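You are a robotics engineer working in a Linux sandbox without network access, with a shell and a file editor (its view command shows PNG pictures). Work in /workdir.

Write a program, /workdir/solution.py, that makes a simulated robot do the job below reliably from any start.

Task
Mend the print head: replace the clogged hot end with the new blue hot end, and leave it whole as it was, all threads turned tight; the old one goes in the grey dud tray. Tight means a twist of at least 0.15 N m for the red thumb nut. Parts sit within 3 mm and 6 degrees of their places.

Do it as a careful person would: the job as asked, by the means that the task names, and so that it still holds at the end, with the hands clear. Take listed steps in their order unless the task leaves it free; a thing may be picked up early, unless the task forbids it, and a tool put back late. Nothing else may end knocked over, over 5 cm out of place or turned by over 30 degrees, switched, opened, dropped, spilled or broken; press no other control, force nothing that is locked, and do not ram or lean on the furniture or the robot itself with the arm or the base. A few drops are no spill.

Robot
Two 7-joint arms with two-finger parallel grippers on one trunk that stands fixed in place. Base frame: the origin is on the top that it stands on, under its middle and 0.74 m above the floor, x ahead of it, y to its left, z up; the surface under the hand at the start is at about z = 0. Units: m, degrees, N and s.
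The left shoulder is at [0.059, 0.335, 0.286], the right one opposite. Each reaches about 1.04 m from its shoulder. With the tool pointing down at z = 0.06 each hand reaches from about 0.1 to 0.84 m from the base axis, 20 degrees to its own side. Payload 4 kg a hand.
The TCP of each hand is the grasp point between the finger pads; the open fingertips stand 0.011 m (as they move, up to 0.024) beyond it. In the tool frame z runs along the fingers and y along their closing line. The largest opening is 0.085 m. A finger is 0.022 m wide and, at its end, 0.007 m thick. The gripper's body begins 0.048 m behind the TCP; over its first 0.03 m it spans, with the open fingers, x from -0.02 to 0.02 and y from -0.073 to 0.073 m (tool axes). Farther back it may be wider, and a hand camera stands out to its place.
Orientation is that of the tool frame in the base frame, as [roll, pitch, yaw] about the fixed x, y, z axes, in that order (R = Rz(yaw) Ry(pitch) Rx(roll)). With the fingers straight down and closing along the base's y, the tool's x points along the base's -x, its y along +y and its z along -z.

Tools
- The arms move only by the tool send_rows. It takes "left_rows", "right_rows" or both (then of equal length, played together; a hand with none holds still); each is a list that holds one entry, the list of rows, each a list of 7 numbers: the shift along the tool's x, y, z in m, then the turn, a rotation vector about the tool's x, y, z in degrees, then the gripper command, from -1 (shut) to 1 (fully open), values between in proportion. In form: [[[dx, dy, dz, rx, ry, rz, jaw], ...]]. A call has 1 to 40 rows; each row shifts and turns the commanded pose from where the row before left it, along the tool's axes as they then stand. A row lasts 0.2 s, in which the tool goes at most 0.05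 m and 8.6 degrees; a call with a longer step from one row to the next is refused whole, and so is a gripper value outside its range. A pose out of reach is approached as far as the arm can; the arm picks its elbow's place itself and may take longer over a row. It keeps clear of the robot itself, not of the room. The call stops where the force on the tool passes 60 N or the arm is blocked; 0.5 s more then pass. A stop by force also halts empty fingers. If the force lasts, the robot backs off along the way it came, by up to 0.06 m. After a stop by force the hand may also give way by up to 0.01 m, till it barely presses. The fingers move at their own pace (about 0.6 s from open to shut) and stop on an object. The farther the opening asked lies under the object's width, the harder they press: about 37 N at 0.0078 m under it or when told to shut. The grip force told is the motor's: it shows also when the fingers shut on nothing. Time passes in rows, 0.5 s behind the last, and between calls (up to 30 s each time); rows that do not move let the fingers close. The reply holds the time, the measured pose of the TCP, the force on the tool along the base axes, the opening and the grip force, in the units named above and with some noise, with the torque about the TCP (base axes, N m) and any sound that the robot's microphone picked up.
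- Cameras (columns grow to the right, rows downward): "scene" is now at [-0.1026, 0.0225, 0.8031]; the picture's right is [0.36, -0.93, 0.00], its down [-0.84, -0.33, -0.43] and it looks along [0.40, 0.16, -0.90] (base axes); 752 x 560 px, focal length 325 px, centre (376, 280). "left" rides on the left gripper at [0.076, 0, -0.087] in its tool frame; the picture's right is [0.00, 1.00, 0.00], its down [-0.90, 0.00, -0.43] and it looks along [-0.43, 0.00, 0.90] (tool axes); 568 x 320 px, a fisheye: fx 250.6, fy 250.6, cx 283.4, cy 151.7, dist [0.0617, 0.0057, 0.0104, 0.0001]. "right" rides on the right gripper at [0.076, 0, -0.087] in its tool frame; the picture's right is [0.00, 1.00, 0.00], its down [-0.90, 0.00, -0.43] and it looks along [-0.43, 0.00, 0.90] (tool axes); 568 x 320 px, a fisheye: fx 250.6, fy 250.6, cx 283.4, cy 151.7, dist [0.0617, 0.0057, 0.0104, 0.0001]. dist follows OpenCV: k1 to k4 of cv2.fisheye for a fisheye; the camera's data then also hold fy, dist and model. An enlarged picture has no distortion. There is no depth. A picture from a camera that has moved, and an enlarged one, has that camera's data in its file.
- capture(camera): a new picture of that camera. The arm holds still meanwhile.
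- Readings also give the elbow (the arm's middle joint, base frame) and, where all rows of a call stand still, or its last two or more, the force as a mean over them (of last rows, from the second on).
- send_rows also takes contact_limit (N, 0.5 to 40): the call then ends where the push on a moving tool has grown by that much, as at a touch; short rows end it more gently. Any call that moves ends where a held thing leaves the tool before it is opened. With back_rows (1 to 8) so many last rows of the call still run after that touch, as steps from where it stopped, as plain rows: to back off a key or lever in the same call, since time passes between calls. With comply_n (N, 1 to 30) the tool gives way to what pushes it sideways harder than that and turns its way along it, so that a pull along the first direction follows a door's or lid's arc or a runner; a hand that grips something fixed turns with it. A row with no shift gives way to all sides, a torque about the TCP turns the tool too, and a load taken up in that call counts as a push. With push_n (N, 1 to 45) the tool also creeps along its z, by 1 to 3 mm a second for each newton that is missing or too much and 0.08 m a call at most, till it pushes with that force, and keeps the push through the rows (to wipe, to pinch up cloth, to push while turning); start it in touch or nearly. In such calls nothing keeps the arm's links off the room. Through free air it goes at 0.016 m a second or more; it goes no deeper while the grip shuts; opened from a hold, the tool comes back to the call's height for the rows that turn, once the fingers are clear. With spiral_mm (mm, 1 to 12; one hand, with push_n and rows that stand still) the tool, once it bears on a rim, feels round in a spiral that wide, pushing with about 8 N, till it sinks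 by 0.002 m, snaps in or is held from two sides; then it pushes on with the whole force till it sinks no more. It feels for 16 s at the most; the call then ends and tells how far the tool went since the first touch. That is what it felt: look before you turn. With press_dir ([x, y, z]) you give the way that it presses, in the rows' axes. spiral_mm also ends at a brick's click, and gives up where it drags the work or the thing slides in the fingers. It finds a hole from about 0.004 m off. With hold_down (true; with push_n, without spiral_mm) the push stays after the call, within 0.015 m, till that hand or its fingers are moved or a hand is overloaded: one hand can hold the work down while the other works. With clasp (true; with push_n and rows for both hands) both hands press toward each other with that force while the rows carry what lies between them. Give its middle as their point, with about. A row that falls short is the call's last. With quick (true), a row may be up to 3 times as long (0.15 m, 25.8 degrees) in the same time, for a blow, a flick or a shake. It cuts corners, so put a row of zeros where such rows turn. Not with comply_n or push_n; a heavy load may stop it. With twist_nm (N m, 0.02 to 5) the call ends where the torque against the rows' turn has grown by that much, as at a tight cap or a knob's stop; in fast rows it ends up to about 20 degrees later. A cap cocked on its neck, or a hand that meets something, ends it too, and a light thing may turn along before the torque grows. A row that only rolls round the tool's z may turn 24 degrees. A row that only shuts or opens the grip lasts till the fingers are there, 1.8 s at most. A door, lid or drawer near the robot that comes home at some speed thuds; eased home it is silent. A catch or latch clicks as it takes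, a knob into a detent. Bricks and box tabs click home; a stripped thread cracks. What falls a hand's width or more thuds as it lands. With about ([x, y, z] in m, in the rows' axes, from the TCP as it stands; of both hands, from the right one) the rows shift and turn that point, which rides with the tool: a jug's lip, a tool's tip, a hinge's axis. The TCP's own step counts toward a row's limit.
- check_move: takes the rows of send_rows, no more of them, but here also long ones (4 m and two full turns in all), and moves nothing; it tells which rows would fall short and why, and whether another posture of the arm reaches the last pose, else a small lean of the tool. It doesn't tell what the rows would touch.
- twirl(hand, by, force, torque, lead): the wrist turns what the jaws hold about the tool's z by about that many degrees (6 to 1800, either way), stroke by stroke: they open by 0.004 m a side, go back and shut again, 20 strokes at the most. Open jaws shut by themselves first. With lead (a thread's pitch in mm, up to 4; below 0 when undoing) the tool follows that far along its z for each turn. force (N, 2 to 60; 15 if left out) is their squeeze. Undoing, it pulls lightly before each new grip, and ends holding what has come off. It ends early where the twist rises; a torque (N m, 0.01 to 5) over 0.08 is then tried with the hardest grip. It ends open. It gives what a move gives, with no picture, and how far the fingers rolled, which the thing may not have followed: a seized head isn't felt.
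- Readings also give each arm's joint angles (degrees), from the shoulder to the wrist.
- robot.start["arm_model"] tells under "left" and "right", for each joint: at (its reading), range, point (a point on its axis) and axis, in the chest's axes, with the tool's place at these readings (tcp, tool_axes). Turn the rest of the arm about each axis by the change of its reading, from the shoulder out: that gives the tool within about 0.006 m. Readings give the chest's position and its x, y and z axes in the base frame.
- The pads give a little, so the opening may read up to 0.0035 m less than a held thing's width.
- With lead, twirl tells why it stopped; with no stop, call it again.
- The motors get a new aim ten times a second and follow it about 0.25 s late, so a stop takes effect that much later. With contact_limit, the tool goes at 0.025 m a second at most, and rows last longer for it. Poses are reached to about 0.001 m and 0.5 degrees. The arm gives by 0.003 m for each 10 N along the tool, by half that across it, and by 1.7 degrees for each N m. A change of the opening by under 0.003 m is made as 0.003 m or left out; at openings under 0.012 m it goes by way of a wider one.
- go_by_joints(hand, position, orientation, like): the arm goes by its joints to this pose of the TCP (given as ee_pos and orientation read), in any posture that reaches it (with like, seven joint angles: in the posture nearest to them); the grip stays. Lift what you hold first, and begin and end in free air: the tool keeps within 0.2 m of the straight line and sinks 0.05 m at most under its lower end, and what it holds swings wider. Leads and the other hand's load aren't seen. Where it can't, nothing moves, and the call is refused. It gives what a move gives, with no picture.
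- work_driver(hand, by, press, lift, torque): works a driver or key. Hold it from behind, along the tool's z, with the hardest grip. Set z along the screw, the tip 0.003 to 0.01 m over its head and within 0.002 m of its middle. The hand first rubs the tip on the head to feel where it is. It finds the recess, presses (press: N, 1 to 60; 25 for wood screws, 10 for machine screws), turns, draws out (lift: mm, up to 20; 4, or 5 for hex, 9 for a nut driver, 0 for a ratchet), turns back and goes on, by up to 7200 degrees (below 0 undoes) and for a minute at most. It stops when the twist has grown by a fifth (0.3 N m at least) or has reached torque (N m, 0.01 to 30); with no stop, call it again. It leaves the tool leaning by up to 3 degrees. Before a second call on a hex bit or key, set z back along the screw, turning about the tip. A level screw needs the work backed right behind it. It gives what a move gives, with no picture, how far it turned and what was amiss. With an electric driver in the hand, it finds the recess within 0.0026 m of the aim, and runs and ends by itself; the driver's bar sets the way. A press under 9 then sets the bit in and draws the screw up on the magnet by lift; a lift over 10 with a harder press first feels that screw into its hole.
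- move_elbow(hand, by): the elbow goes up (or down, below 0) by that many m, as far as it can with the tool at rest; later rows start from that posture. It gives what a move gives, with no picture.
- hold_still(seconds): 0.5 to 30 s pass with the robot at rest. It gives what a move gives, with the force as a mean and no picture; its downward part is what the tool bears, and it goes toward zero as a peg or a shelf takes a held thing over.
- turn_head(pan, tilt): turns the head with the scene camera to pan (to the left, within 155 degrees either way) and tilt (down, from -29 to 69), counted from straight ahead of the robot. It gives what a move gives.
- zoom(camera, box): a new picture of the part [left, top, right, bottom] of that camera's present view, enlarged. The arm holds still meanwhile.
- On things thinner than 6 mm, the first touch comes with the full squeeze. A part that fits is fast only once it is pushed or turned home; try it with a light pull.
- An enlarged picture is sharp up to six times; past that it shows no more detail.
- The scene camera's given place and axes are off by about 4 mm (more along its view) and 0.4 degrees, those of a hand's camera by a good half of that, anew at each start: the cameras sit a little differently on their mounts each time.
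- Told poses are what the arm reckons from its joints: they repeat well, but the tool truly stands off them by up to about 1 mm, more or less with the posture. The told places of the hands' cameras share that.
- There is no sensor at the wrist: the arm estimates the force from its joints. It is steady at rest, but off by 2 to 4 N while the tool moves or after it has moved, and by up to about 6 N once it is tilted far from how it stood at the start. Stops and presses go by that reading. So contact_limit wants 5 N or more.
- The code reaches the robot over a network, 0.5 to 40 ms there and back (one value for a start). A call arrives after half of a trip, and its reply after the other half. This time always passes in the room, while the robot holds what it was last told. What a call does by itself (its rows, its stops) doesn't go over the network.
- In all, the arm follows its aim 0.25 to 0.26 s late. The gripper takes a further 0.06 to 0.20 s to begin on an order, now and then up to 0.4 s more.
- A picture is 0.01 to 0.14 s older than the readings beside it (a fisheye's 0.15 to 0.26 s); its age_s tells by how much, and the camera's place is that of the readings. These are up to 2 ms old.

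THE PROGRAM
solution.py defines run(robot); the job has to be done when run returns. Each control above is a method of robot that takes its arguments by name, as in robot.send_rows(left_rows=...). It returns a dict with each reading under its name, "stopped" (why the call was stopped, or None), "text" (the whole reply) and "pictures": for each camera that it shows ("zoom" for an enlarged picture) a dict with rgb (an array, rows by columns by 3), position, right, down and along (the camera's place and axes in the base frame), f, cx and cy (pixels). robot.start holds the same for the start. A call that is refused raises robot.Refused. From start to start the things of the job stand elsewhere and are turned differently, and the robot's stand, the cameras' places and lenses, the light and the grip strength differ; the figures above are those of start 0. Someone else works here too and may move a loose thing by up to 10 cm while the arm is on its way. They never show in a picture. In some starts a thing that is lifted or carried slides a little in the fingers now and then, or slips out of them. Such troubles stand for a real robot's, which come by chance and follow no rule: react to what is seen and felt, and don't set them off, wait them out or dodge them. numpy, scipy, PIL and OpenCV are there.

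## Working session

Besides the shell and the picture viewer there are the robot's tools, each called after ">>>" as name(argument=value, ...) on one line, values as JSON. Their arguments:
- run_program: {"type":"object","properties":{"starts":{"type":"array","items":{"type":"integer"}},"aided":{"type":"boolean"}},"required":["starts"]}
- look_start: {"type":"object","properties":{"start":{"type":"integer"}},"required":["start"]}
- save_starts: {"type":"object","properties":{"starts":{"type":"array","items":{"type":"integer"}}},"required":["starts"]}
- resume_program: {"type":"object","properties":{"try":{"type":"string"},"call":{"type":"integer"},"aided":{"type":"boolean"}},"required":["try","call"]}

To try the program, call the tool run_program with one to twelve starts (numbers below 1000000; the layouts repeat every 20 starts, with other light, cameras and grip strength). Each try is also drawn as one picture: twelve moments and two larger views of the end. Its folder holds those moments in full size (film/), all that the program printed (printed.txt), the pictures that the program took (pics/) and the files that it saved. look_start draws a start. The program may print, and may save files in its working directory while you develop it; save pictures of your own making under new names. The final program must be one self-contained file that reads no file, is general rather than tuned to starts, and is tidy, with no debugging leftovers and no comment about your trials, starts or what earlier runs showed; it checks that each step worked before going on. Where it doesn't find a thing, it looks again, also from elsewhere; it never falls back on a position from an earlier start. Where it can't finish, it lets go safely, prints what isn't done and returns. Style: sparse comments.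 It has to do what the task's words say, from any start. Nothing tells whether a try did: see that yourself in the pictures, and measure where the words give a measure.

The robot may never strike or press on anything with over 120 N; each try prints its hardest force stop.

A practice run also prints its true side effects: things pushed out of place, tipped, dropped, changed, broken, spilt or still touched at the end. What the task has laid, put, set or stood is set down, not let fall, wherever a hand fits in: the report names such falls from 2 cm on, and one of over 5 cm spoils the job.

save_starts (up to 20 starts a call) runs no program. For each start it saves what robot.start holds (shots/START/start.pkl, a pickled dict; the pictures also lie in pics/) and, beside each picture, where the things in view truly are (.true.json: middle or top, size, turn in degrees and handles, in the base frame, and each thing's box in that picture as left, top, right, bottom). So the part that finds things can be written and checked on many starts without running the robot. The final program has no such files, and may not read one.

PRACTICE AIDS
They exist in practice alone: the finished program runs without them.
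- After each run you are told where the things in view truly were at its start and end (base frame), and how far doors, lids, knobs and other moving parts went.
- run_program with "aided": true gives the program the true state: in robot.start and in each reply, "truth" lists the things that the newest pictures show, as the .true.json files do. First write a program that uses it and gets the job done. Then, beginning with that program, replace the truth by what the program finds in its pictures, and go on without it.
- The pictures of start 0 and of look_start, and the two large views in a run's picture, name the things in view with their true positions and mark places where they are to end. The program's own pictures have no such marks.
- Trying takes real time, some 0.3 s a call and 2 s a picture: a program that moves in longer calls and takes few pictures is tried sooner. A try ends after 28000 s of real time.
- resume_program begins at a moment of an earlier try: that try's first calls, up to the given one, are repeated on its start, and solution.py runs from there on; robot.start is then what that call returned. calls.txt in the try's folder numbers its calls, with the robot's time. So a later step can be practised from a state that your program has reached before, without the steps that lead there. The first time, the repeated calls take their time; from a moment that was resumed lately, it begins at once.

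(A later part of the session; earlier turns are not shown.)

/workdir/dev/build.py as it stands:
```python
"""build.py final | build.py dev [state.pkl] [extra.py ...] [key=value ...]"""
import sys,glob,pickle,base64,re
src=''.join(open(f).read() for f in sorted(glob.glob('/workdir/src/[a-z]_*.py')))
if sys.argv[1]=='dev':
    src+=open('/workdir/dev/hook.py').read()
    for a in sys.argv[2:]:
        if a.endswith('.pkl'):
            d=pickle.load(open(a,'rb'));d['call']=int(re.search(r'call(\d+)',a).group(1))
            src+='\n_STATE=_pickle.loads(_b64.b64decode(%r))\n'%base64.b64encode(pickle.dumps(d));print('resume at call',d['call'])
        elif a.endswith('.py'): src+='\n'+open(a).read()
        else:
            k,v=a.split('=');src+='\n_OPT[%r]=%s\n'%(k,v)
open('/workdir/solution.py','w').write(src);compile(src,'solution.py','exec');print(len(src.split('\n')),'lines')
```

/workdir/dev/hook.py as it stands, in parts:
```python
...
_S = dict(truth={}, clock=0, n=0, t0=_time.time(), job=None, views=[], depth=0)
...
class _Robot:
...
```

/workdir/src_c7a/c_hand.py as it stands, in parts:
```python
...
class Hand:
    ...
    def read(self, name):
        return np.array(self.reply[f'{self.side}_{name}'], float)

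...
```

>>> run_program(starts=[1616,1620,1642,1665,1689,1712,1736,1753,1774,1799,1807,1823])

```text
start 1616: the program ran to its end; ended at 974 s after 510 calls; force stops 0; side effects: none; picture: runs/034_start1616/film.png
truly, at the start (base frame, m): new blue hot end middle [0.383, -0.051, 0.021], turned -77.0 degrees; orange fan shroud middle [0.319, 0.08, 0.054], turned -90.0 degrees; red thumb nut middle [0.33, 0.12, 0.065], turned -90.0 degrees; red thumb nut middle [0.33, 0.04, 0.065], turned -90.0 degrees; clogged hot end middle [0.326, 0.08, 0.041], turned -90.0 degrees; dud tray top [0.385, 0.255, 0.014], turned -90.0 degrees; grey dud tray middle [0.385, 0.255, 0.023], turned -90.0 degrees; print head leaflet middle [0.616, 0.161, 0.133], turned -92.0 degrees; print head carriage middle [0.346, 0.08, 0.044], turned -90.0 degrees; print head board middle [0.35, 0.08, 0.015], turned -90.0 degrees
truly, at the end (base frame, m): new blue hot end middle [0.326, 0.081, 0.041], turned -91.0 degrees; orange fan shroud middle [0.319, 0.081, 0.054], turned -90.0 degrees; red thumb nut middle [0.33, 0.12, 0.065], turned -67.0 degrees; red thumb nut middle [0.33, 0.04, 0.065], turned 84.0 degrees; clogged hot end middle [0.386, 0.256, 0.025], turned -180.0 degrees; dud tray top [0.385, 0.255, 0.014], turned -90.0 degrees; print head carriage middle [0.346, 0.08, 0.044], turned -90.0 degrees; print head board middle [0.35, 0.08, 0.015], turned -90.0 degrees; grey dud tray middle [0.385, 0.255, 0.023], turned -90.0 degrees; print head leaflet middle [0.616, 0.161, 0.133], turned -92.0 degrees
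The left nut took 0.28 N m, with its top at 74.0 mm.
The right nut took 0.28 N m, with its top at 74.1 mm.
The print head is mended.

start 1620: the program ran to its end; ended at 1028 s after 524 calls; force stops 0; side effects: none; picture: runs/034_start1620/film.png
truly, at the start (base frame, m): new blue hot end middle [0.458, -0.082, 0.021], turned 158.0 degrees; orange fan shroud middle [0.319, 0.03, 0.054], turned -90.0 degrees; red thumb nut middle [0.33, 0.07, 0.065], turned -90.0 degrees; red thumb nut middle [0.33, -0.01, 0.065], turned -90.0 degrees; clogged hot end middle [0.326, 0.03, 0.041], turned -90.0 degrees; dud tray top [0.385, 0.205, 0.014], turned -90.0 degrees; grey dud tray middle [0.385, 0.205, 0.023], turned -90.0 degrees; print head carriage middle [0.346, 0.03, 0.044], turned -90.0 degrees; print head leaflet middle [0.611, 0.032, 0.133], turned -89.0 degrees; print head board middle [0.35, 0.03, 0.015], turned -90.0 degrees
truly, at the end (base frame, m): new blue hot end middle [0.327, 0.031, 0.041], turned -92.0 degrees; orange fan shroud middle [0.319, 0.03, 0.054], turned -90.0 degrees; red thumb nut middle [0.33, 0.07, 0.065], turned 156.0 degrees; red thumb nut middle [0.33, -0.01, 0.065], turned 141.0 degrees; clogged hot end middle [0.385, 0.205, 0.025], turned 179.0 degrees; dud tray top [0.385, 0.205, 0.014], turned -90.0 degrees; print head carriage middle [0.346, 0.03, 0.044], turned -90.0 degrees; print head board middle [0.35, 0.03, 0.015], turned -90.0 degrees; print head leaflet middle [0.611, 0.032, 0.133], turned -89.0 degrees; grey dud tray middle [0.385, 0.205, 0.023], turned -90.0 degrees
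The left nut took 0.28 N m, with its top at 74.0 mm.
The right nut took 0.28 N m, with its top at 74.1 mm.
The print head is mended.

start 1642: the program ran to its end; ended at 1031 s after 528 calls; force stops 0; side effects: none; picture: runs/034_start1642/film.png
truly, at the start (base frame, m): new blue hot end middle [0.372, -0.328, 0.021], turned 120.0 degrees; orange fan shroud middle [0.319, -0.12, 0.054], turned -90.0 degrees; red thumb nut middle [0.33, -0.08, 0.065], turned -90.0 degrees; red thumb nut middle [0.33, -0.16, 0.065], turned -90.0 degrees; clogged hot end middle [0.326, -0.12, 0.041], turned -90.0 degrees; dud tray top [0.385, 0.055, 0.014], turned -90.0 degrees; print head leaflet middle [0.613, -0.161, 0.133], turned -87.0 degrees; grey dud tray middle [0.385, 0.055, 0.023], turned -90.0 degrees; print head carriage middle [0.346, -0.12, 0.044], turned -90.0 degrees; print head board middle [0.35, -0.12, 0.015], turned -90.0 degrees; orange club t-shirt middle [0.315, -0.734, 0.033], its own corners (two of the hem, then the upper outer ends) [[0.249, -0.737, 0.002], [0.305, -0.739, 0.001], [0.343, -0.833, 0.001], [0.257, -0.656, 0.006]], the middle of its top edge [0.397, -0.74, 0.002], 20% lying open
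truly, at the end (base frame, m): new blue hot end middle [0.327, -0.12, 0.041], turned -89.0 degrees; orange fan shroud middle [0.319, -0.12, 0.054], turned -89.0 degrees; red thumb nut middle [0.33, -0.08, 0.065], turned 123.0 degrees; red thumb nut middle [0.33, -0.16, 0.065], turned 127.0 degrees; clogged hot end middle [0.385, 0.056, 0.025], turned -179.0 degrees; dud tray top [0.385, 0.055, 0.014], turned -90.0 degrees; print head carriage middle [0.346, -0.12, 0.044], turned -89.0 degrees; print head board middle [0.35, -0.12, 0.015], turned -90.0 degrees; print head leaflet middle [0.613, -0.161, 0.133], turned -87.0 degrees; grey dud tray middle [0.385, 0.055, 0.023], turned -90.0 degrees
The left nut took 0.28 N m, with its top at 74.1 mm.
The right nut took 0.28 N m, with its top at 74.1 mm.
The print head is mended.

start 1665: the program ran to its end; ended at 981 s after 518 calls; force stops 0; side effects: none; picture: runs/034_start1665/film.png
truly, at the start (base frame, m): new blue hot end middle [0.295, -0.218, 0.021], turned -179.0 degrees; orange fan shroud middle [0.269, -0.07, 0.054], turned -90.0 degrees; red thumb nut middle [0.28, -0.03, 0.065], turned -90.0 degrees; red thumb nut middle [0.28, -0.11, 0.065], turned -90.0 degrees; clogged hot end middle [0.276, -0.07, 0.041], turned -90.0 degrees; dud tray top [0.335, 0.105, 0.014], turned -90.0 degrees; print head leaflet middle [0.568, -0.051, 0.133], turned -92.0 degrees; grey dud tray middle [0.335, 0.105, 0.023], turned -90.0 degrees; print head carriage middle [0.296, -0.07, 0.044], turned -90.0 degrees; print head board middle [0.3, -0.07, 0.015], turned -90.0 degrees; folded cleaning cloth middle [0.89, 0.26, 0.13], turned 180.0 degrees
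truly, at the end (base frame, m): new blue hot end middle [0.277, -0.069, 0.041], turned -90.0 degrees; orange fan shroud middle [0.27, -0.069, 0.054], turned -90.0 degrees; red thumb nut middle [0.28, -0.03, 0.065], turned 98.0 degrees; red thumb nut middle [0.28, -0.11, 0.065], turned 168.0 degrees; clogged hot end middle [0.337, 0.105, 0.025], turned 179.0 degrees; dud tray top [0.335, 0.105, 0.014], turned -90.0 degrees; print head carriage middle [0.296, -0.07, 0.044], turned -90.0 degrees; print head board middle [0.3, -0.07, 0.015], turned -90.0 degrees; grey dud tray middle [0.335, 0.105, 0.023], turned -90.0 degrees; print head leaflet middle [0.568, -0.051, 0.133], turned -92.0 degrees
The left nut took 0.28 N m, with its top at 74.0 mm.
The right nut took 0.28 N m, with its top at 73.9 mm.
The print head is mended.

start 1689: the program ran to its end; ended at 1038 s after 534 calls; force stops 0; side effects: none; picture: runs/034_start1689/film.png
truly, at the start (base frame, m): new blue hot end middle [0.387, -0.317, 0.021], turned 95.0 degrees; orange fan shroud middle [0.319, -0.12, 0.054], turned -90.0 degrees; red thumb nut middle [0.33, -0.08, 0.065], turned -90.0 degrees; red thumb nut middle [0.33, -0.16, 0.065], turned -90.0 degrees; clogged hot end middle [0.326, -0.12, 0.041], turned -90.0 degrees; dud tray top [0.385, 0.055, 0.014], turned -90.0 degrees; print head leaflet middle [0.621, -0.157, 0.133], turned -89.0 degrees; grey dud tray middle [0.385, 0.055, 0.023], turned -90.0 degrees; print head carriage middle [0.346, -0.12, 0.044], turned -90.0 degrees; print head board middle [0.35, -0.12, 0.015], turned -90.0 degrees
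truly, at the end (base frame, m): new blue hot end middle [0.327, -0.12, 0.041], turned -91.0 degrees; orange fan shroud middle [0.319, -0.119, 0.054], turned -91.0 degrees; red thumb nut middle [0.33, -0.08, 0.065], turned 109.0 degrees; red thumb nut middle [0.33, -0.16, 0.065], turned 146.0 degrees; clogged hot end middle [0.386, 0.055, 0.025], turned -180.0 degrees; dud tray top [0.385, 0.055, 0.014], turned -90.0 degrees; print head carriage middle [0.346, -0.12, 0.044], turned -90.0 degrees; print head board middle [0.35, -0.12, 0.015], turned -90.0 degrees; grey dud tray middle [0.385, 0.055, 0.023], turned -90.0 degrees; print head leaflet middle [0.621, -0.157, 0.133], turned -89.0 degrees
The left nut took 0.28 N m, with its top at 74.0 mm.
The right nut took 0.28 N m, with its top at 74.1 mm.
The print head is mended.

start 1712: the program ran to its end; ended at 1042 s after 526 calls; force stops 0; side effects: none; picture: runs/034_start1712/film.png
truly, at the start (base frame, m): new blue hot end middle [0.339, -0.177, 0.021], turned -34.0 degrees; orange fan shroud middle [0.269, 0.03, 0.054], turned -90.0 degrees; red thumb nut middle [0.28, 0.07, 0.065], turned -90.0 degrees; red thumb nut middle [0.28, -0.01, 0.065], turned -90.0 degrees; clogged hot end middle [0.276, 0.03, 0.041], turned -90.0 degrees; dud tray top [0.335, 0.205, 0.014], turned -90.0 degrees; grey dud tray middle [0.335, 0.205, 0.023], turned -90.0 degrees; print head leaflet middle [0.565, 0.03, 0.133], turned -90.0 degrees; print head carriage middle [0.296, 0.03, 0.044], turned -90.0 degrees; print head board middle [0.3, 0.03, 0.015], turned -90.0 degrees
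truly, at the end (base frame, m): new blue hot end middle [0.277, 0.029, 0.041], turned -90.0 degrees; orange fan shroud middle [0.27, 0.03, 0.054], turned -89.0 degrees; red thumb nut middle [0.28, 0.07, 0.065], turned 82.0 degrees; red thumb nut middle [0.281, -0.01, 0.065], turned 147.0 degrees; clogged hot end middle [0.337, 0.204, 0.025], turned -180.0 degrees; dud tray top [0.335, 0.205, 0.014], turned -90.0 degrees; print head carriage middle [0.296, 0.03, 0.044], turned -89.0 degrees; print head board middle [0.3, 0.03, 0.015], turned -90.0 degrees; grey dud tray middle [0.335, 0.205, 0.023], turned -90.0 degrees; print head leaflet middle [0.565, 0.03, 0.133], turned -90.0 degrees
The left nut took 0.28 N m, with its top at 74.0 mm.
The right nut took 0.28 N m, with its top at 73.9 mm.
The print head is mended.

start 1736: the program ran to its end; ended at 976 s after 511 calls; force stops 0; side effects: none; picture: runs/034_start1736/film.png
truly, at the start (base frame, m): new blue hot end middle [0.383, -0.051, 0.021], turned -77.0 degrees; orange fan shroud middle [0.319, 0.08, 0.054], turned -90.0 degrees; red thumb nut middle [0.33, 0.12, 0.065], turned -90.0 degrees; red thumb nut middle [0.33, 0.04, 0.065], turned -90.0 degrees; clogged hot end middle [0.326, 0.08, 0.041], turned -90.0 degrees; dud tray top [0.385, 0.255, 0.014], turned -90.0 degrees; print head carriage middle [0.346, 0.08, 0.044], turned -90.0 degrees; print head board middle [0.35, 0.08, 0.015], turned -90.0 degrees; grey dud tray middle [0.385, 0.255, 0.023], turned -90.0 degrees; print head leaflet middle [0.616, 0.161, 0.133], turned -92.0 degrees
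truly, at the end (base frame, m): new blue hot end middle [0.326, 0.082, 0.041], turned -90.0 degrees; orange fan shroud middle [0.319, 0.081, 0.054], turned -90.0 degrees; red thumb nut middle [0.33, 0.12, 0.065], turned -77.0 degrees; red thumb nut middle [0.33, 0.04, 0.065], turned -22.0 degrees; clogged hot end middle [0.387, 0.254, 0.025], turned 180.0 degrees; dud tray top [0.385, 0.255, 0.014], turned -90.0 degrees; print head carriage middle [0.346, 0.08, 0.044], turned -90.0 degrees; print head board middle [0.35, 0.08, 0.015], turned -90.0 degrees; grey dud tray middle [0.385, 0.255, 0.023], turned -90.0 degrees; print head leaflet middle [0.616, 0.161, 0.133], turned -92.0 degrees
The left nut took 0.28 N m, with its top at 73.8 mm.
The right nut took 0.28 N m, with its top at 73.9 mm.
The print head is mended.

start 1753: the program ran to its end; ended at 973 s after 592 calls; force stops 0; side effects: none; picture: runs/034_start1753/film.png
truly, at the start (base frame, m): new blue hot end middle [0.458, -0.158, 0.021], turned -97.0 degrees; orange fan shroud middle [0.319, 0.03, 0.054], turned -90.0 degrees; red thumb nut middle [0.33, 0.07, 0.065], turned -90.0 degrees; red thumb nut middle [0.33, -0.01, 0.065], turned -90.0 degrees; clogged hot end middle [0.326, 0.03, 0.041], turned -90.0 degrees; dud tray top [0.385, 0.205, 0.014], turned -90.0 degrees; print head leaflet middle [0.609, -0.051, 0.133], turned -90.0 degrees; grey dud tray middle [0.385, 0.205, 0.023], turned -90.0 degrees; print head carriage middle [0.346, 0.03, 0.044], turned -90.0 degrees; print head board middle [0.35, 0.03, 0.015], turned -90.0 degrees
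truly, at the end (base frame, m): new blue hot end middle [0.327, 0.031, 0.041], turned -90.0 degrees; orange fan shroud middle [0.32, 0.03, 0.054], turned -90.0 degrees; red thumb nut middle [0.36, 0.063, 0.037], turned 81.0 degrees; red thumb nut middle [0.328, -0.075, 0.019], turned 137.0 degrees; clogged hot end middle [0.389, 0.206, 0.025], turned 180.0 degrees; dud tray top [0.385, 0.205, 0.014], turned -90.0 degrees; print head carriage middle [0.346, 0.03, 0.044], turned -90.0 degrees; print head board middle [0.35, 0.03, 0.015], turned -90.0 degrees; print head leaflet middle [0.609, -0.051, 0.133], turned -90.0 degrees; grey dud tray middle [0.385, 0.205, 0.023], turned -90.0 degrees
Trying again: the fan shroud has slid in the fingers
Trying again: the fan shroud has slid in the fingers
Trying again: the studs are not where they belong
Trying again: the left nut is not between the fingers
Trying again: there is no room to grip the left nut
Trying again: there is no room to grip the left nut
Trying again: there is no room to grip the left nut
Trying again: there is no room to grip the left nut
Trying again: there is no room to grip the left nut
Trying again: there is no room to grip the left nut
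Trying again: there is no room to grip the left nut
Trying again: there is no room to grip the left nut
Trying again: there is no room to grip the left nut
Trying again: there is no room to grip the left nut
Trying again: there is no room to grip the left nut
Trying again: there is no room to grip the left nut
Trying again: there is no room to grip the left nut
Trying again: there is no room to grip the left nut
Trying again: there is no room to grip the left nut
Trying again: there is no room to grip the left nut
Trying again: there is no room to grip the left nut
Trying again: there is no room to grip the left nut
Trying again: there is no room to grip the left nut
Not done: screw the left nut tight; screw the right nut tight; leave the clogged hot end in the dud tray

start 1774: the program ran to its end; ended at 999 s after 512 calls; force stops 0; side effects: none; picture: runs/034_start1774/film.png
truly, at the start (base frame, m): new blue hot end middle [0.308, -0.183, 0.021], turned 66.0 degrees; orange fan shroud middle [0.269, -0.02, 0.054], turned -90.0 degrees; red thumb nut middle [0.28, 0.02, 0.065], turned -90.0 degrees; red thumb nut middle [0.28, -0.06, 0.065], turned -90.0 degrees; clogged hot end middle [0.276, -0.02, 0.041], turned -90.0 degrees; dud tray top [0.335, 0.155, 0.014], turned -90.0 degrees; grey dud tray middle [0.335, 0.155, 0.023], turned -90.0 degrees; print head carriage middle [0.296, -0.02, 0.044], turned -90.0 degrees; print head leaflet middle [0.567, -0.052, 0.133], turned -91.0 degrees; print head board middle [0.3, -0.02, 0.015], turned -90.0 degrees
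truly, at the end (base frame, m): new blue hot end middle [0.277, -0.018, 0.041], turned -91.0 degrees; orange fan shroud middle [0.269, -0.019, 0.054], turned -91.0 degrees; red thumb nut middle [0.28, 0.02, 0.065], turned -33.0 degrees; red thumb nut middle [0.28, -0.06, 0.065], turned 116.0 degrees; clogged hot end middle [0.336, 0.155, 0.025], turned -180.0 degrees; dud tray top [0.335, 0.155, 0.014], turned -90.0 degrees; print head carriage middle [0.296, -0.02, 0.044], turned -90.0 degrees; print head board middle [0.3, -0.02, 0.015], turned -90.0 degrees; grey dud tray middle [0.335, 0.155, 0.023], turned -90.0 degrees; print head leaflet middle [0.567, -0.052, 0.133], turned -91.0 degrees
The left nut took 0.28 N m, with its top at 74.5 mm.
The right nut took 0.28 N m, with its top at 74.3 mm.
The print head is mended.

start 1799: the program ran to its end; ended at 1043 s after 555 calls; force stops 0; side effects: none; picture: runs/034_start1799/film.png
truly, at the start (base frame, m): new blue hot end middle [0.442, -0.224, 0.021], turned -134.0 degrees; orange fan shroud middle [0.319, -0.07, 0.054], turned -90.0 degrees; red thumb nut middle [0.33, -0.03, 0.065], turned -90.0 degrees; red thumb nut middle [0.33, -0.11, 0.065], turned -90.0 degrees; clogged hot end middle [0.326, -0.07, 0.041], turned -90.0 degrees; dud tray top [0.385, 0.105, 0.014], turned -90.0 degrees; print head leaflet middle [0.616, -0.032, 0.133], turned -87.0 degrees; grey dud tray middle [0.385, 0.105, 0.023], turned -90.0 degrees; print head carriage middle [0.346, -0.07, 0.044], turned -90.0 degrees; print head board middle [0.35, -0.07, 0.015], turned -90.0 degrees
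truly, at the end (base frame, m): new blue hot end middle [0.326, -0.069, 0.041], turned -90.0 degrees; orange fan shroud middle [0.32, -0.069, 0.054], turned -90.0 degrees; red thumb nut middle [0.33, -0.03, 0.065], turned -56.0 degrees; red thumb nut middle [0.33, -0.11, 0.065], turned 153.0 degrees; clogged hot end middle [0.386, 0.106, 0.025], turned 180.0 degrees; dud tray top [0.385, 0.105, 0.014], turned -90.0 degrees; print head carriage middle [0.346, -0.07, 0.044], turned -90.0 degrees; print head board middle [0.35, -0.07, 0.015], turned -90.0 degrees; grey dud tray middle [0.385, 0.105, 0.023], turned -90.0 degrees; print head leaflet middle [0.616, -0.032, 0.133], turned -87.0 degrees
Trying again: the new hot end has slid in the fingers
The left nut took 0.28 N m, with its top at 74.0 mm.
The right nut took 0.28 N m, with its top at 73.8 mm.
The print head is mended.

start 1807: the program ran to its end; ended at 1101 s after 592 calls; force stops 0; side effects: none; picture: runs/034_start1807/film.png
truly, at the start (base frame, m): new blue hot end middle [0.504, -0.19, 0.011], turned -72.0 degrees; orange fan shroud middle [0.319, -0.02, 0.054], turned -90.0 degrees; red thumb nut middle [0.33, 0.02, 0.065], turned -90.0 degrees; red thumb nut middle [0.33, -0.06, 0.065], turned -90.0 degrees; clogged hot end middle [0.326, -0.02, 0.041], turned -90.0 degrees; dud tray top [0.385, 0.155, 0.014], turned -90.0 degrees; grey dud tray middle [0.385, 0.155, 0.023], turned -90.0 degrees; print head carriage middle [0.346, -0.02, 0.044], turned -90.0 degrees; print head board middle [0.35, -0.02, 0.015], turned -90.0 degrees; print head leaflet middle [0.617, 0.004, 0.133], turned -90.0 degrees
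truly, at the end (base frame, m): new blue hot end middle [0.327, -0.02, 0.041], turned -89.0 degrees; orange fan shroud middle [0.32, -0.02, 0.054], turned -89.0 degrees; red thumb nut middle [0.33, 0.02, 0.065], turned -101.0 degrees; red thumb nut middle [0.331, -0.06, 0.065], turned 139.0 degrees; clogged hot end middle [0.387, 0.154, 0.025], turned -179.0 degrees; dud tray top [0.385, 0.155, 0.014], turned -90.0 degrees; print head carriage middle [0.346, -0.02, 0.044], turned -89.0 degrees; print head board middle [0.35, -0.02, 0.015], turned -90.0 degrees; grey dud tray middle [0.385, 0.155, 0.023], turned -90.0 degrees; print head leaflet middle [0.617, 0.004, 0.133], turned -90.0 degrees
Trying again: it slipped out of the fingers
The left nut took 0.28 N m, with its top at 74.0 mm.
The right nut took 0.28 N m, with its top at 74.0 mm.
The print head is mended.

start 1823: the program ran to its end; ended at 1085 s after 579 calls; force stops 0; side effects: none; picture: runs/034_start1823/film.png
truly, at the start (base frame, m): new blue hot end middle [0.365, -0.226, 0.021], turned 47.0 degrees; orange fan shroud middle [0.319, -0.02, 0.054], turned -90.0 degrees; red thumb nut middle [0.33, 0.02, 0.065], turned -90.0 degrees; red thumb nut middle [0.33, -0.06, 0.065], turned -90.0 degrees; clogged hot end middle [0.326, -0.02, 0.041], turned -90.0 degrees; dud tray top [0.35, 0.111, 0.014], turned -30.0 degrees; print head carriage middle [0.346, -0.02, 0.044], turned -90.0 degrees; grey dud tray middle [0.35, 0.111, 0.023], turned -30.0 degrees; print head board middle [0.35, -0.02, 0.015], turned -90.0 degrees; print head leaflet middle [0.609, -0.068, 0.133], turned -91.0 degrees
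truly, at the end (base frame, m): new blue hot end middle [0.326, -0.019, 0.041], turned -89.0 degrees; orange fan shroud middle [0.32, -0.019, 0.054], turned -89.0 degrees; red thumb nut middle [0.33, 0.02, 0.065], turned 108.0 degrees; red thumb nut middle [0.33, -0.06, 0.065], turned -85.0 degrees; clogged hot end middle [0.352, 0.115, 0.025], turned -120.0 degrees; dud tray top [0.35, 0.111, 0.014], turned -30.0 degrees; print head carriage middle [0.346, -0.02, 0.044], turned -89.0 degrees; print head board middle [0.35, -0.02, 0.015], turned -90.0 degrees; grey dud tray middle [0.35, 0.111, 0.023], turned -30.0 degrees; print head leaflet middle [0.609, -0.068, 0.133], turned -91.0 degrees
The left nut took 0.28 N m, with its top at 74.2 mm.
Trying again: it slipped out of the fingers
The right nut took 0.28 N m, with its top at 74.3 mm.
The print head is mended.
```

View /workdir/runs/034_start1753/film.png

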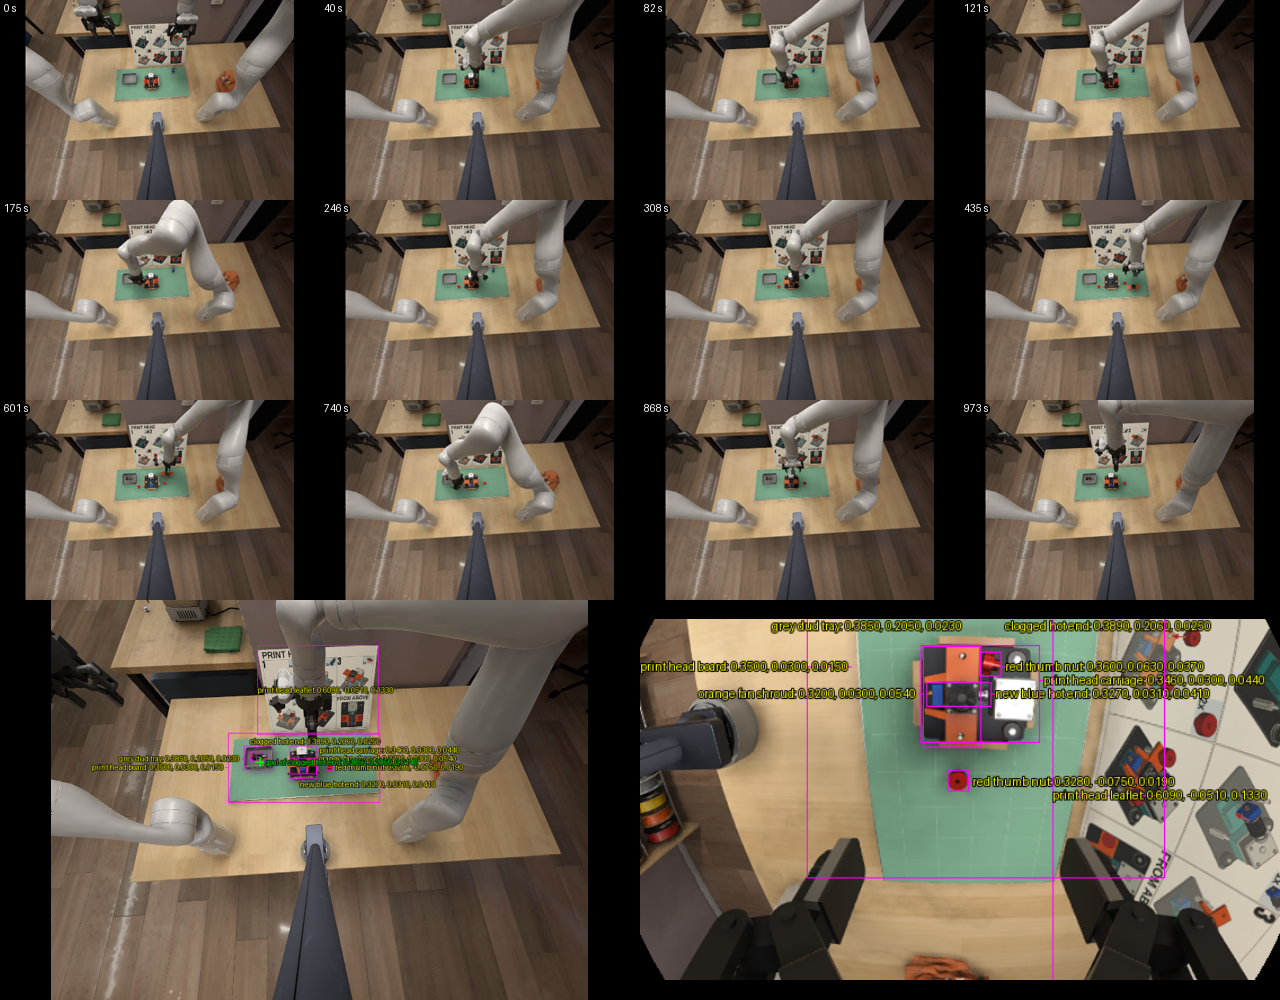

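```bash
cd /workdir; ls runs/034_start1753/pics | grep png | tr '\n' ' '; echo; sed -n 380,470p runs/034_start1753/calls.txt | tr '\n' ';'; cat dev/m.py
```

```text
000_left.png 000_right.png 000_scene.png 008_zoom.png 013_zoom.png 017_zoom.png 021_zoom.png 029_zoom.png 034_zoom.png 039_zoom.png 042_zoom.png 113_zoom.png 117_zoom.png 121_zoom.png 125_zoom.png 203_zoom.png 207_zoom.png 210_zoom.png 213_zoom.png 236_zoom.png 240_zoom.png 244_zoom.png 247_zoom.png 250_zoom.png 254_zoom.png 257_zoom.png 260_zoom.png 264_zoom.png 275_zoom.png 282_zoom.png 285_zoom.png 290_zoom.png 293_zoom.png 296_zoom.png 299_zoom.png 302_zoom.png 306_zoom.png 318_zoom.png 320_zoom.png 324_zoom.png 339_zoom.png 343_zoom.png 346_zoom.png 349_zoom.png 352_zoom.png 356_zoom.png 359_zoom.png 371_zoom.png 375_zoom.png 386_zoom.png 390_zoom.png 393_zoom.png 396_zoom.png 407_zoom.png 412_zoom.png 421_zoom.png 424_zoom.png 427_zoom.png 430_zoom.png 435_zoom.png 439_zoom.png 442_zoom.png 445_zoom.png 448_zoom.png 459_zoom.png 464_zoom.png 472_zoom.png 475_zoom.png 478_zoom.png 481_zoom.png 484_zoom.png 496_zoom.png 500_zoom.png 522_zoom.png 525_zoom.png 530_zoom.png 533_zoom.png 536_zoom.png 539_zoom.png 542_zoom.png 545_zoom.png 548_zoom.png 551_zoom.png 555_zoom.png 558_zoom.png 561_zoom.png 564_zoom.png 567_zoom.png 570_zoom.png 573_zoom.png 576_zoom.png 579_zoom.png 583_zoom.png 586_zoom.png 589_zoom.png 592_zoom.png 595_zoom.png 598_zoom.png 601_zoom.png 604_zoom.png 607_zoom.png 611_zoom.png 614_zoom.png 617_zoom.png 620_zoom.png 623_zoom.png 626_zoom.png 629_zoom.png 632_zoom.png 635_zoom.png 638_zoom.png 641_zoom.png 645_zoom.png 
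380 658.1 s zoom;381 663.9 s send_rows;382 664.9 s hold_still;383 664.9 s zoom;384 666.1 s move_elbow;385 671.8 s send_rows;386 672.8 s hold_still;387 672.8 s zoom;388 673.9 s move_elbow;389 675.4 s send_rows;390 676.4 s hold_still;391 676.4 s zoom;392 678.5 s send_rows;393 679.5 s hold_still;394 679.5 s zoom;395 683.5 s send_rows;396 684.5 s hold_still;397 684.5 s zoom;398 686.3 s send_rows;399 687.3 s hold_still;400 687.3 s zoom;401 690.5 s send_rows;402 691.2 s send_rows;403 691.9 s send_rows;404 692.6 s send_rows;405 694.1 s send_rows;406 694.8 s send_rows;407 695.5 s send_rows;408 696.2 s send_rows;409 697.1 s send_rows;410 698.1 s hold_still;411 698.1 s zoom;412 699.5 s send_rows;413 702.4 s send_rows;414 703.4 s hold_still;415 703.4 s zoom;416 705.1 s send_rows;417 708.5 s send_rows;418 709.9 s send_rows;419 710.8 s send_rows;420 711.5 s send_rows;421 714.6 s send_rows;422 715.6 s hold_still;423 715.6 s zoom;424 717.8 s send_rows;425 718.8 s hold_still;426 718.8 s zoom;427 722.3 s send_rows;428 723.3 s hold_still;429 723.3 s zoom;430 725.5 s send_rows;431 726.5 s hold_still;432 726.5 s zoom;433 732.8 s send_rows;434 733.8 s hold_still;435 733.8 s zoom;436 735.3 s send_rows;437 736.0 s send_rows;438 736.7 s send_rows;439 737.4 s send_rows;440 739.9 s send_rows;441 740.6 s send_rows;442 741.5 s send_rows;443 742.2 s send_rows;444 743.3 s send_rows;445 744.3 s hold_still;446 744.3 s zoom;447 745.6 s send_rows;448 747.3 s send_rows;449 748.3 s hold_still;450 748.3 s zoom;451 749.1 s send_rows;452 749.8 s send_rows;453 750.5 s send_rows;454 751.6 s send_rows;455 752.3 s send_rows;456 753.0 s send_rows;457 753.7 s send_rows;458 755.8 s send_rows;459 757.0 s send_rows;460 759.9 s send_rows;461 761.2 s send_rows;462 762.1 s send_rows;463 762.8 s send_rows;464 763.5 s send_rows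;465 764.2 s send_rows;466 768.9 s send_rows;467 769.6 s send_rows;468 770.5 s send_rows;469 771.5 s send_rows;470 773.0 s send_rows;import sys,glob,cv2,numpy as np
size=int(sys.argv[1]); ims=[]
for a in sys.argv[2:]:
    run,ns=a.split(':')
    for n in ns.split(','):
        im=cv2.imread(glob.glob('/workdir/runs/%s/pics/%03d_*.png'%(run,int(n)))[0]); k=size/max(im.shape[:2])
        im=cv2.resize(im,None,fx=k,fy=k,interpolation=cv2.INTER_AREA); c=np.zeros((size,size,3),np.uint8); c[:im.shape[0],:im.shape[1]]=im[:size,:size]
        cv2.putText(c,run[-4:]+':'+n,(4,16),0,0.55,(0,255,255),1); ims.append(c)
w=min(len(ims),1600//size); ims+=[ims[0]*0]*(-len(ims)%w)
cv2.imwrite('/workdir/v/a.png',np.vstack([np.hstack(ims[i:i+w]) for i in range(0,len(ims),w)]))
```

```bash
cd /workdir; python dev/m.py 400 034_start1753:435,439,442,445,448,459,464,472,475,478,481,484,496,500,522,525
```

```text
(no output)
```

View /workdir/v/a.png

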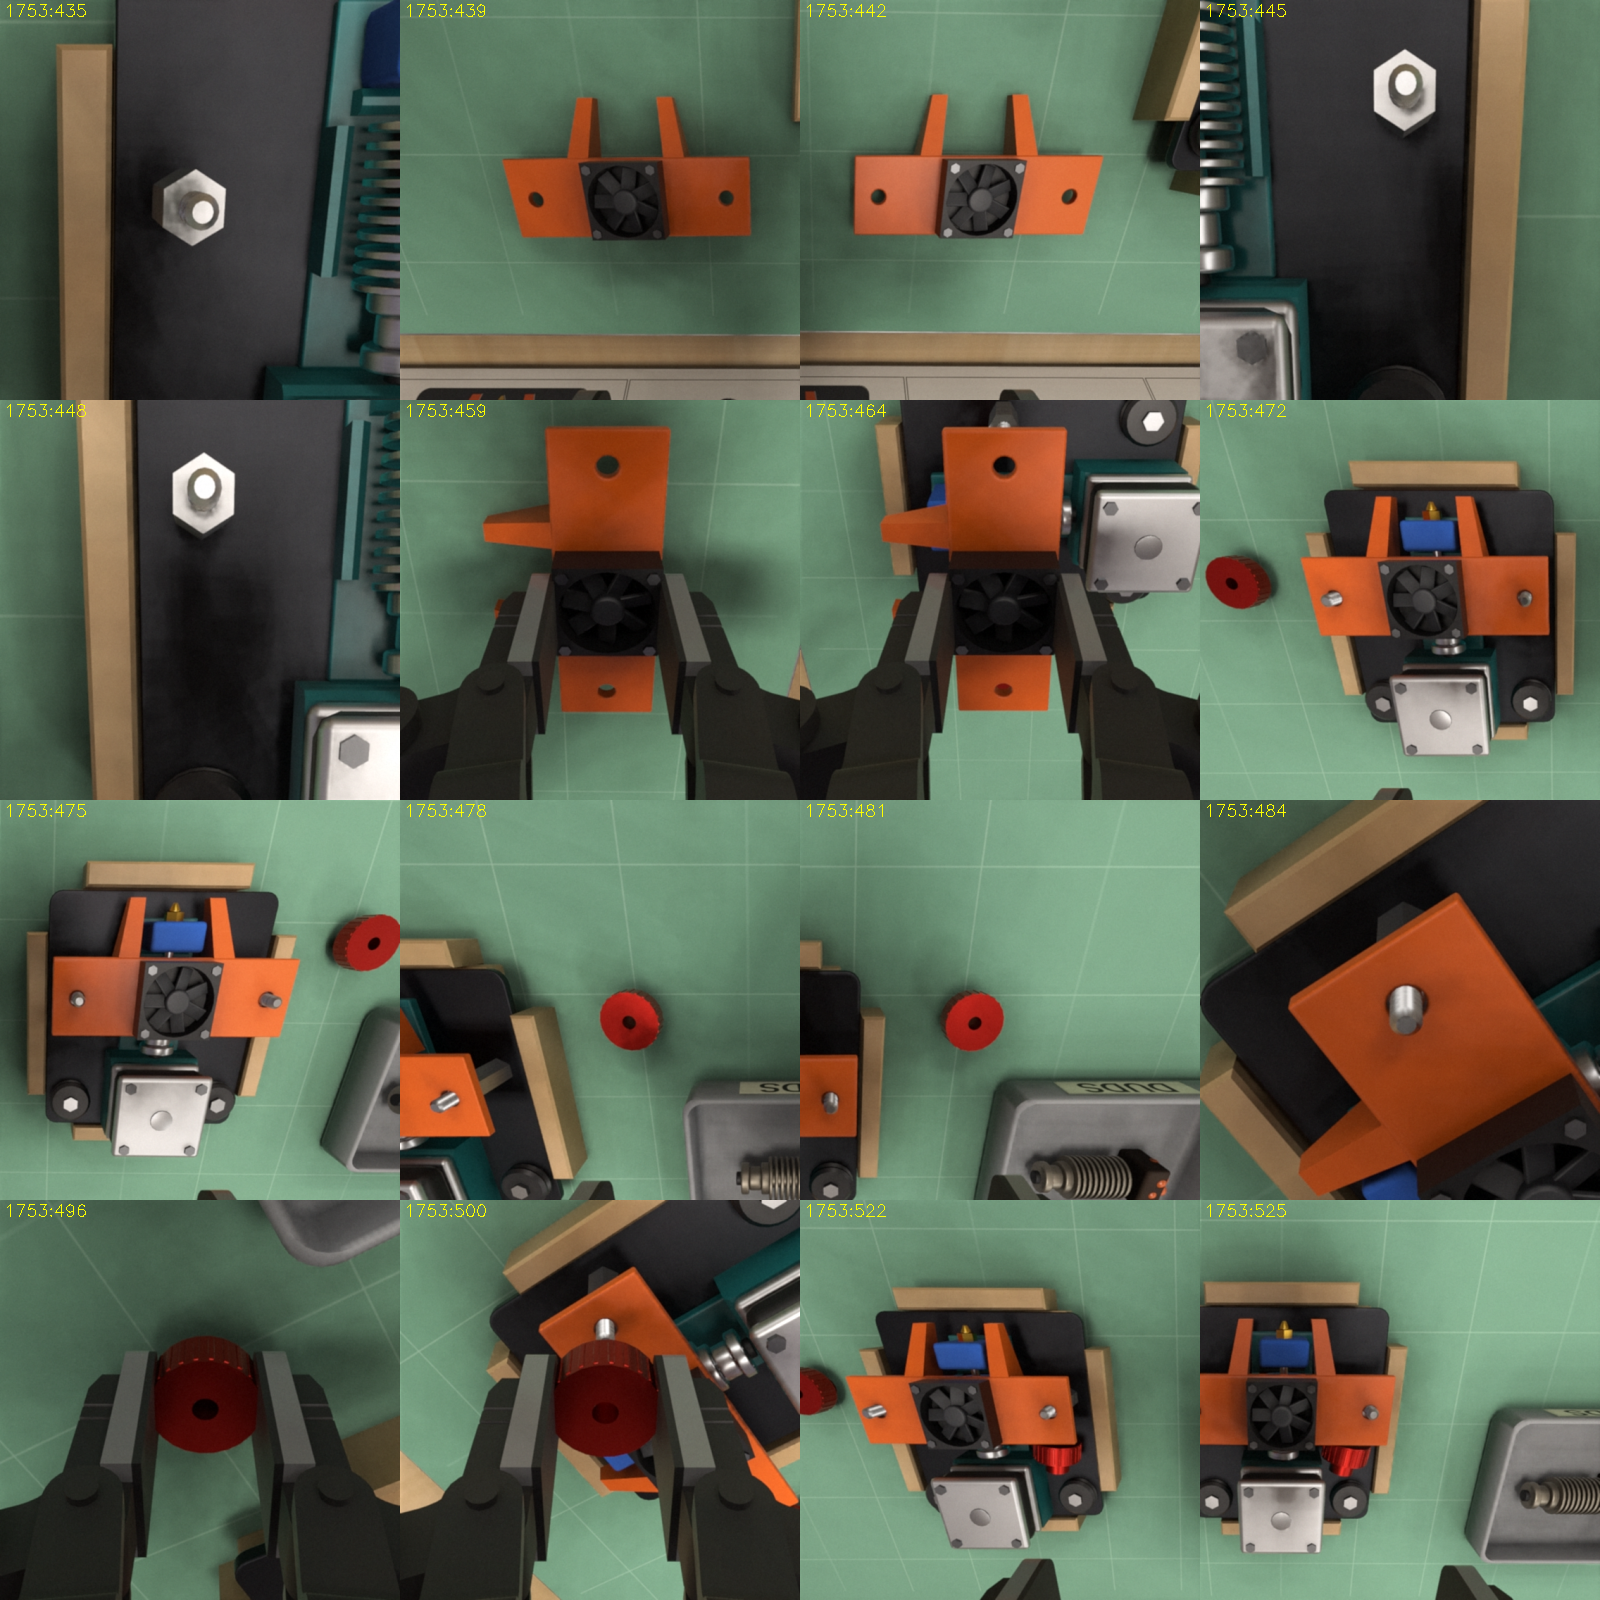

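```bash
cd /workdir; python - <<'E'
import cv2,json,numpy as np
R='runs/034_start1753/pics/'
ims=[]
for n in (496,500):
    im=cv2.imread(R+f'{n}_zoom.png'); print(im.shape, open(R+f'{n}_zoom.json').read()[:600])
    h=im.shape[0]; c=im[int(h*.28):int(h*.72),int(h*.28):int(h*.74)]
    c=(255*(c/255.)**0.6).astype(np.uint8)
    ims.append(cv2.resize(c,(760,728),interpolation=cv2.INTER_CUBIC))
o=np.hstack(ims)
for y in range(0,728,52): cv2.line(o,(0,y),(o.shape[1],y),(255,255,0),1)
cv2.imwrite('v/a.png',o)
E
cat dev/p.py; cat dev/h2.py; cat dev/track.py
```

```text
(568, 568, 3) {"position": [0.3482, 0.1921, 0.1264], "right": [0.8656, -0.5008, -0.0017], "down": [-0.4514, -0.7817, 0.4302], "along": [-0.2168, -0.3716, -0.9027], "f": 771.5, "cx": 281.6, "cy": 127.8, "age_s": 0.217}
(568, 568, 3) {"position": [0.3737, 0.1305, 0.1959], "right": [0.8234, -0.5674, 0.0037], "down": [-0.5141, -0.7435, 0.4277], "along": [-0.24, -0.354, -0.9039], "f": 772.5, "cx": 281.6, "cy": 132.8, "age_s": 0.216}
import sys,glob,json,re
exec(''.join(open(f).read() for f in sorted(glob.glob('/workdir/src/[a-z]_*.py'))))
from PIL import Image
np.set_printoptions(precision=1,suppress=True)
def nums(run): return [int(f.split('/')[-1].split('_')[0]) for f in sorted(glob.glob('/workdir/runs/%s/pics/*zoom.png'%run),key=lambda f:(len(f),f))]
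def pic(run,n):
    f=glob.glob('/workdir/runs/%s/pics/%03d_zoom.png'%(run,n))[0]; d=json.load(open(f[:-3]+'json')); d['rgb']=np.array(Image.open(f).convert('RGB')); return d
def V(run,n,point): return View(pic(run,n),np.eye(4),colour_gains(pic(run,nums(run)[0])['rgb']),np.array(point,float))
def ortho(v,c,z,half,k=12):
    g=np.arange(-half,half,1/k); xx,yy=np.meshgrid(g,g,indexing='ij'); P=np.dstack([c[0]+xx,c[1]+yy,xx*0+z])
    return cv2.remap(v.raw,v.project(P).astype(np.float32),None,cv2.INTER_CUBIC)[...,::-1].copy()
exec(open('/workdir/dev/vis.py').read())
ims=[]
for a in sys.argv[1:]:
  run,kinds=a.split(':')
  L=open('/workdir/runs/'+run+'/log.txt').read().split('\n'); kind=None
  for l in L:
    if ' insert ' in l and '!!' not in l and '=insert' not in l:
        kind=SHROUD if 'shroud' in l else NUT if 'nut' in l else NEW_END; inh=None; name=l
    if '=look_at_held' in l and any(k in name for k in kinds.split(',')):
        v=V(run,int(l.split()[0])); inh=v.d['in_hand'] if inh is None else inh
        before=v.d['pose']@inh; free=SHIFT if kind is NUT else LEVEL if kind is SHROUD else FLAT
        P=fit([v],kind.shape,before,free,(3,1.5)+FINE); inh=inv(v.d['pose'])@P
        S=placed(P,kind.shape)
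        img=np.clip(v.rgb[...,::-1]*1.3,0,255).astype(np.uint8).copy()
        img[v.hidden>0]//=2
        for pts,nr,tone,sp in v.outline(S):
            miss,w=v.edges(pts,nr,tone,0.8)
            for uv,ww in zip(v.project(pts),w):
                cv2.circle(img,tuple(np.round(uv).astype(int)),2,(0,255,0) if ww>0.1 else (255,0,255) if tone!='fins' else (255,255,0),-1)
        ims.append(cv2.resize(img,(400,400)))
ims=ims[:12]; ims+=[ims[0]*0]*(-len(ims)%4)
cv2.imwrite('/workdir/v/a.png',np.vstack([np.hstack(ims[k:k+4]) for k in range(0,len(ims),4)]))
_get = _Robot.__getattr__
def _getf(s, name):
    g = _get(s, name)
    def f(**kw):
        rep = g(**kw)
        if _S.get('step', 0) >= 7 and 'right_ee_pos' in rep:
            T = {t['name']: t for t in _S['truth']}
            now = [(np.round(np.array(T[k]['centre']) * 1000).astype(int).tolist(), T[k]['yaw'], T[k]['tilt']) for k in ('new blue hot end', 'print head carriage') if k in T]
            rows = np.array(kw.get('right_rows', [[[0] * 7]])[0])
            with open('track.txt', 'a') as o:
                print(_S['n'], name, 'rz%.0f dz%.1f jaw%.0f' % (rows[:, 5].sum(), rows[:, 2].sum() * 1000, (rows[-1, 6] + 1) * 42.5), (np.array(rep['right_ee_pos']) * 1000).round(1).tolist(), 'w%.1f' % (rep['right_gripper_width'] * 1000), rep['right_wrist_force'], rep['right_torque'][2], now if now != _S.get('was') else '', file=o)
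            _S['was'] = now
        return rep
    return f
_Robot.__getattr__ = _getf
```

View /workdir/v/a.png

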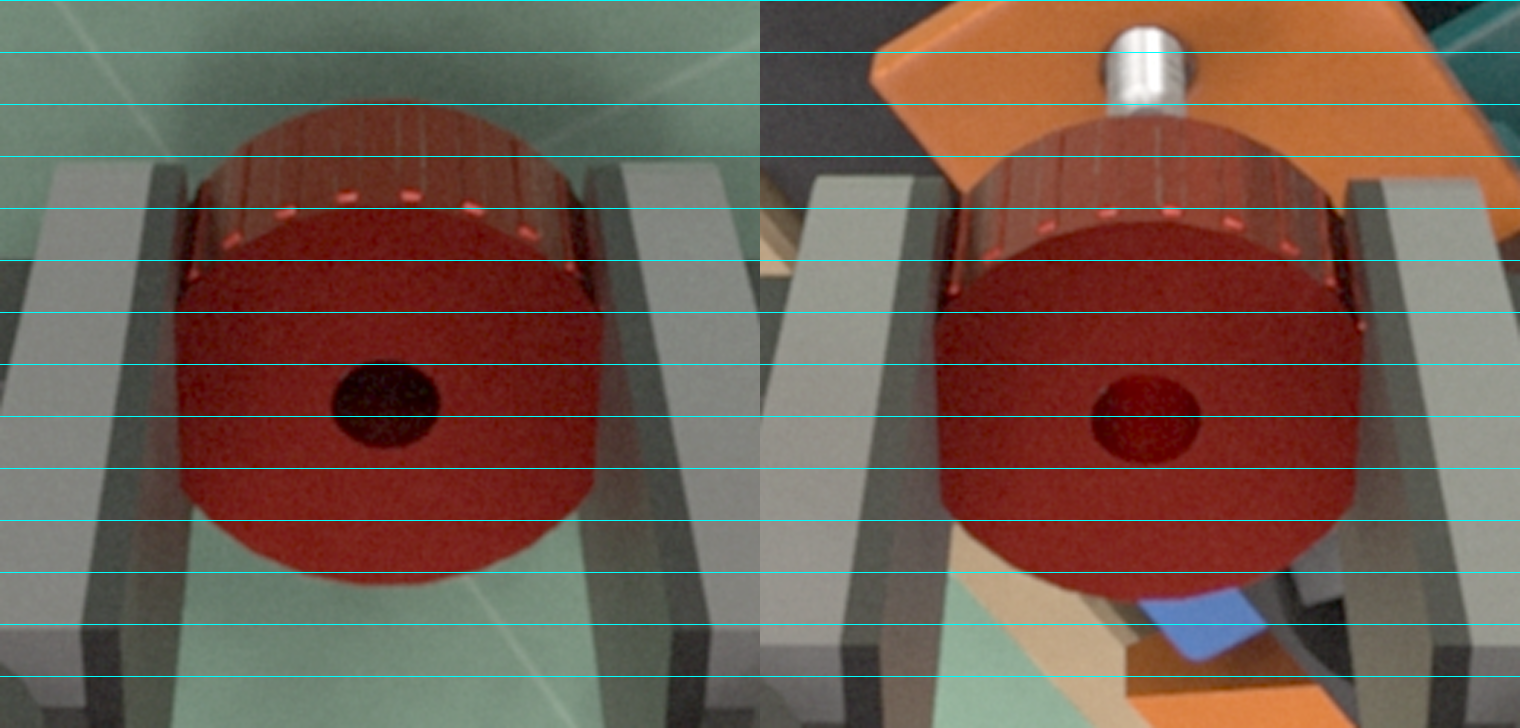

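```bash
cd /workdir; cat > dev/track2.py <<'E'
_get = _Robot.__getattr__
def _getf(s, name):
    g = _get(s, name)
    def f(**kw):
        rep = g(**kw)
        if _S.get('step', 0) >= 8 and 'right_ee_pos' in rep:
            now = [(t['name'].split()[-1], np.round(np.array(t['centre']) * 1000).astype(int).tolist(), t['yaw'], t['tilt']) for t in _S['truth'] if t['name'] in ('red thumb nut', 'print head carriage')]
            rows = np.array(kw.get('right_rows', [[[0] * 7]])[0])
            with open('track.txt', 'a') as o:
                print(_S['n'], name, 'rz%.0f dz%.1f jaw%.0f' % (rows[:, 5].sum(), rows[:, 2].sum() * 1000, (rows[-1, 6] + 1) * 42.5), (np.array(rep['right_ee_pos']) * 1000).round(1).tolist(), rep['right_orientation'], 'w%.1f' % (rep['right_gripper_width'] * 1000), rep['right_wrist_force'], 'STOP' if rep['stopped'] else '', now if now != _S.get('was') else '', file=o)
            _S['was'] = now
        return rep
    return f
_Robot.__getattr__ = _getf
TRIES = 6
E
python dev/build.py dev dev/track2.py last=9
```

```text
1503 lines
```

>>> run_program(starts=[1753], aided=true)

```text
start 1753: the program ran to its end; ended at 845 s after 461 calls; force stops 0; side effects: none; picture: runs/035_start1753/film.png
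truly, at the start (base frame, m): new blue hot end middle [0.458, -0.158, 0.021], turned -97.0 degrees; orange fan shroud middle [0.319, 0.03, 0.054], turned -90.0 degrees; red thumb nut middle [0.33, 0.07, 0.065], turned -90.0 degrees; red thumb nut middle [0.33, -0.01, 0.065], turned -90.0 degrees; clogged hot end middle [0.326, 0.03, 0.041], turned -90.0 degrees; dud tray top [0.385, 0.205, 0.014], turned -90.0 degrees; print head leaflet middle [0.609, -0.051, 0.133], turned -90.0 degrees; grey dud tray middle [0.385, 0.205, 0.023], turned -90.0 degrees; print head carriage middle [0.346, 0.03, 0.044], turned -90.0 degrees; print head board middle [0.35, 0.03, 0.015], turned -90.0 degrees
truly, at the end (base frame, m): new blue hot end middle [0.327, 0.032, 0.041], turned -90.0 degrees; orange fan shroud middle [0.319, 0.031, 0.054], turned -90.0 degrees; red thumb nut middle [0.33, 0.07, 0.065], turned 153.0 degrees; red thumb nut middle [0.329, -0.075, 0.019], turned 137.0 degrees; clogged hot end middle [0.389, 0.206, 0.025], turned 179.0 degrees; dud tray top [0.385, 0.205, 0.014], turned -90.0 degrees; print head carriage middle [0.346, 0.03, 0.044], turned -90.0 degrees; print head board middle [0.35, 0.03, 0.015], turned -90.0 degrees; print head leaflet middle [0.609, -0.051, 0.133], turned -90.0 degrees; grey dud tray middle [0.385, 0.205, 0.023], turned -90.0 degrees
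Trying again: the fan shroud has slid in the fingers
The left nut took 0.28 N m, with its top at 74.1 mm.
Not done: screw the right nut tight; leave the clogged hot end in the dud tray
```

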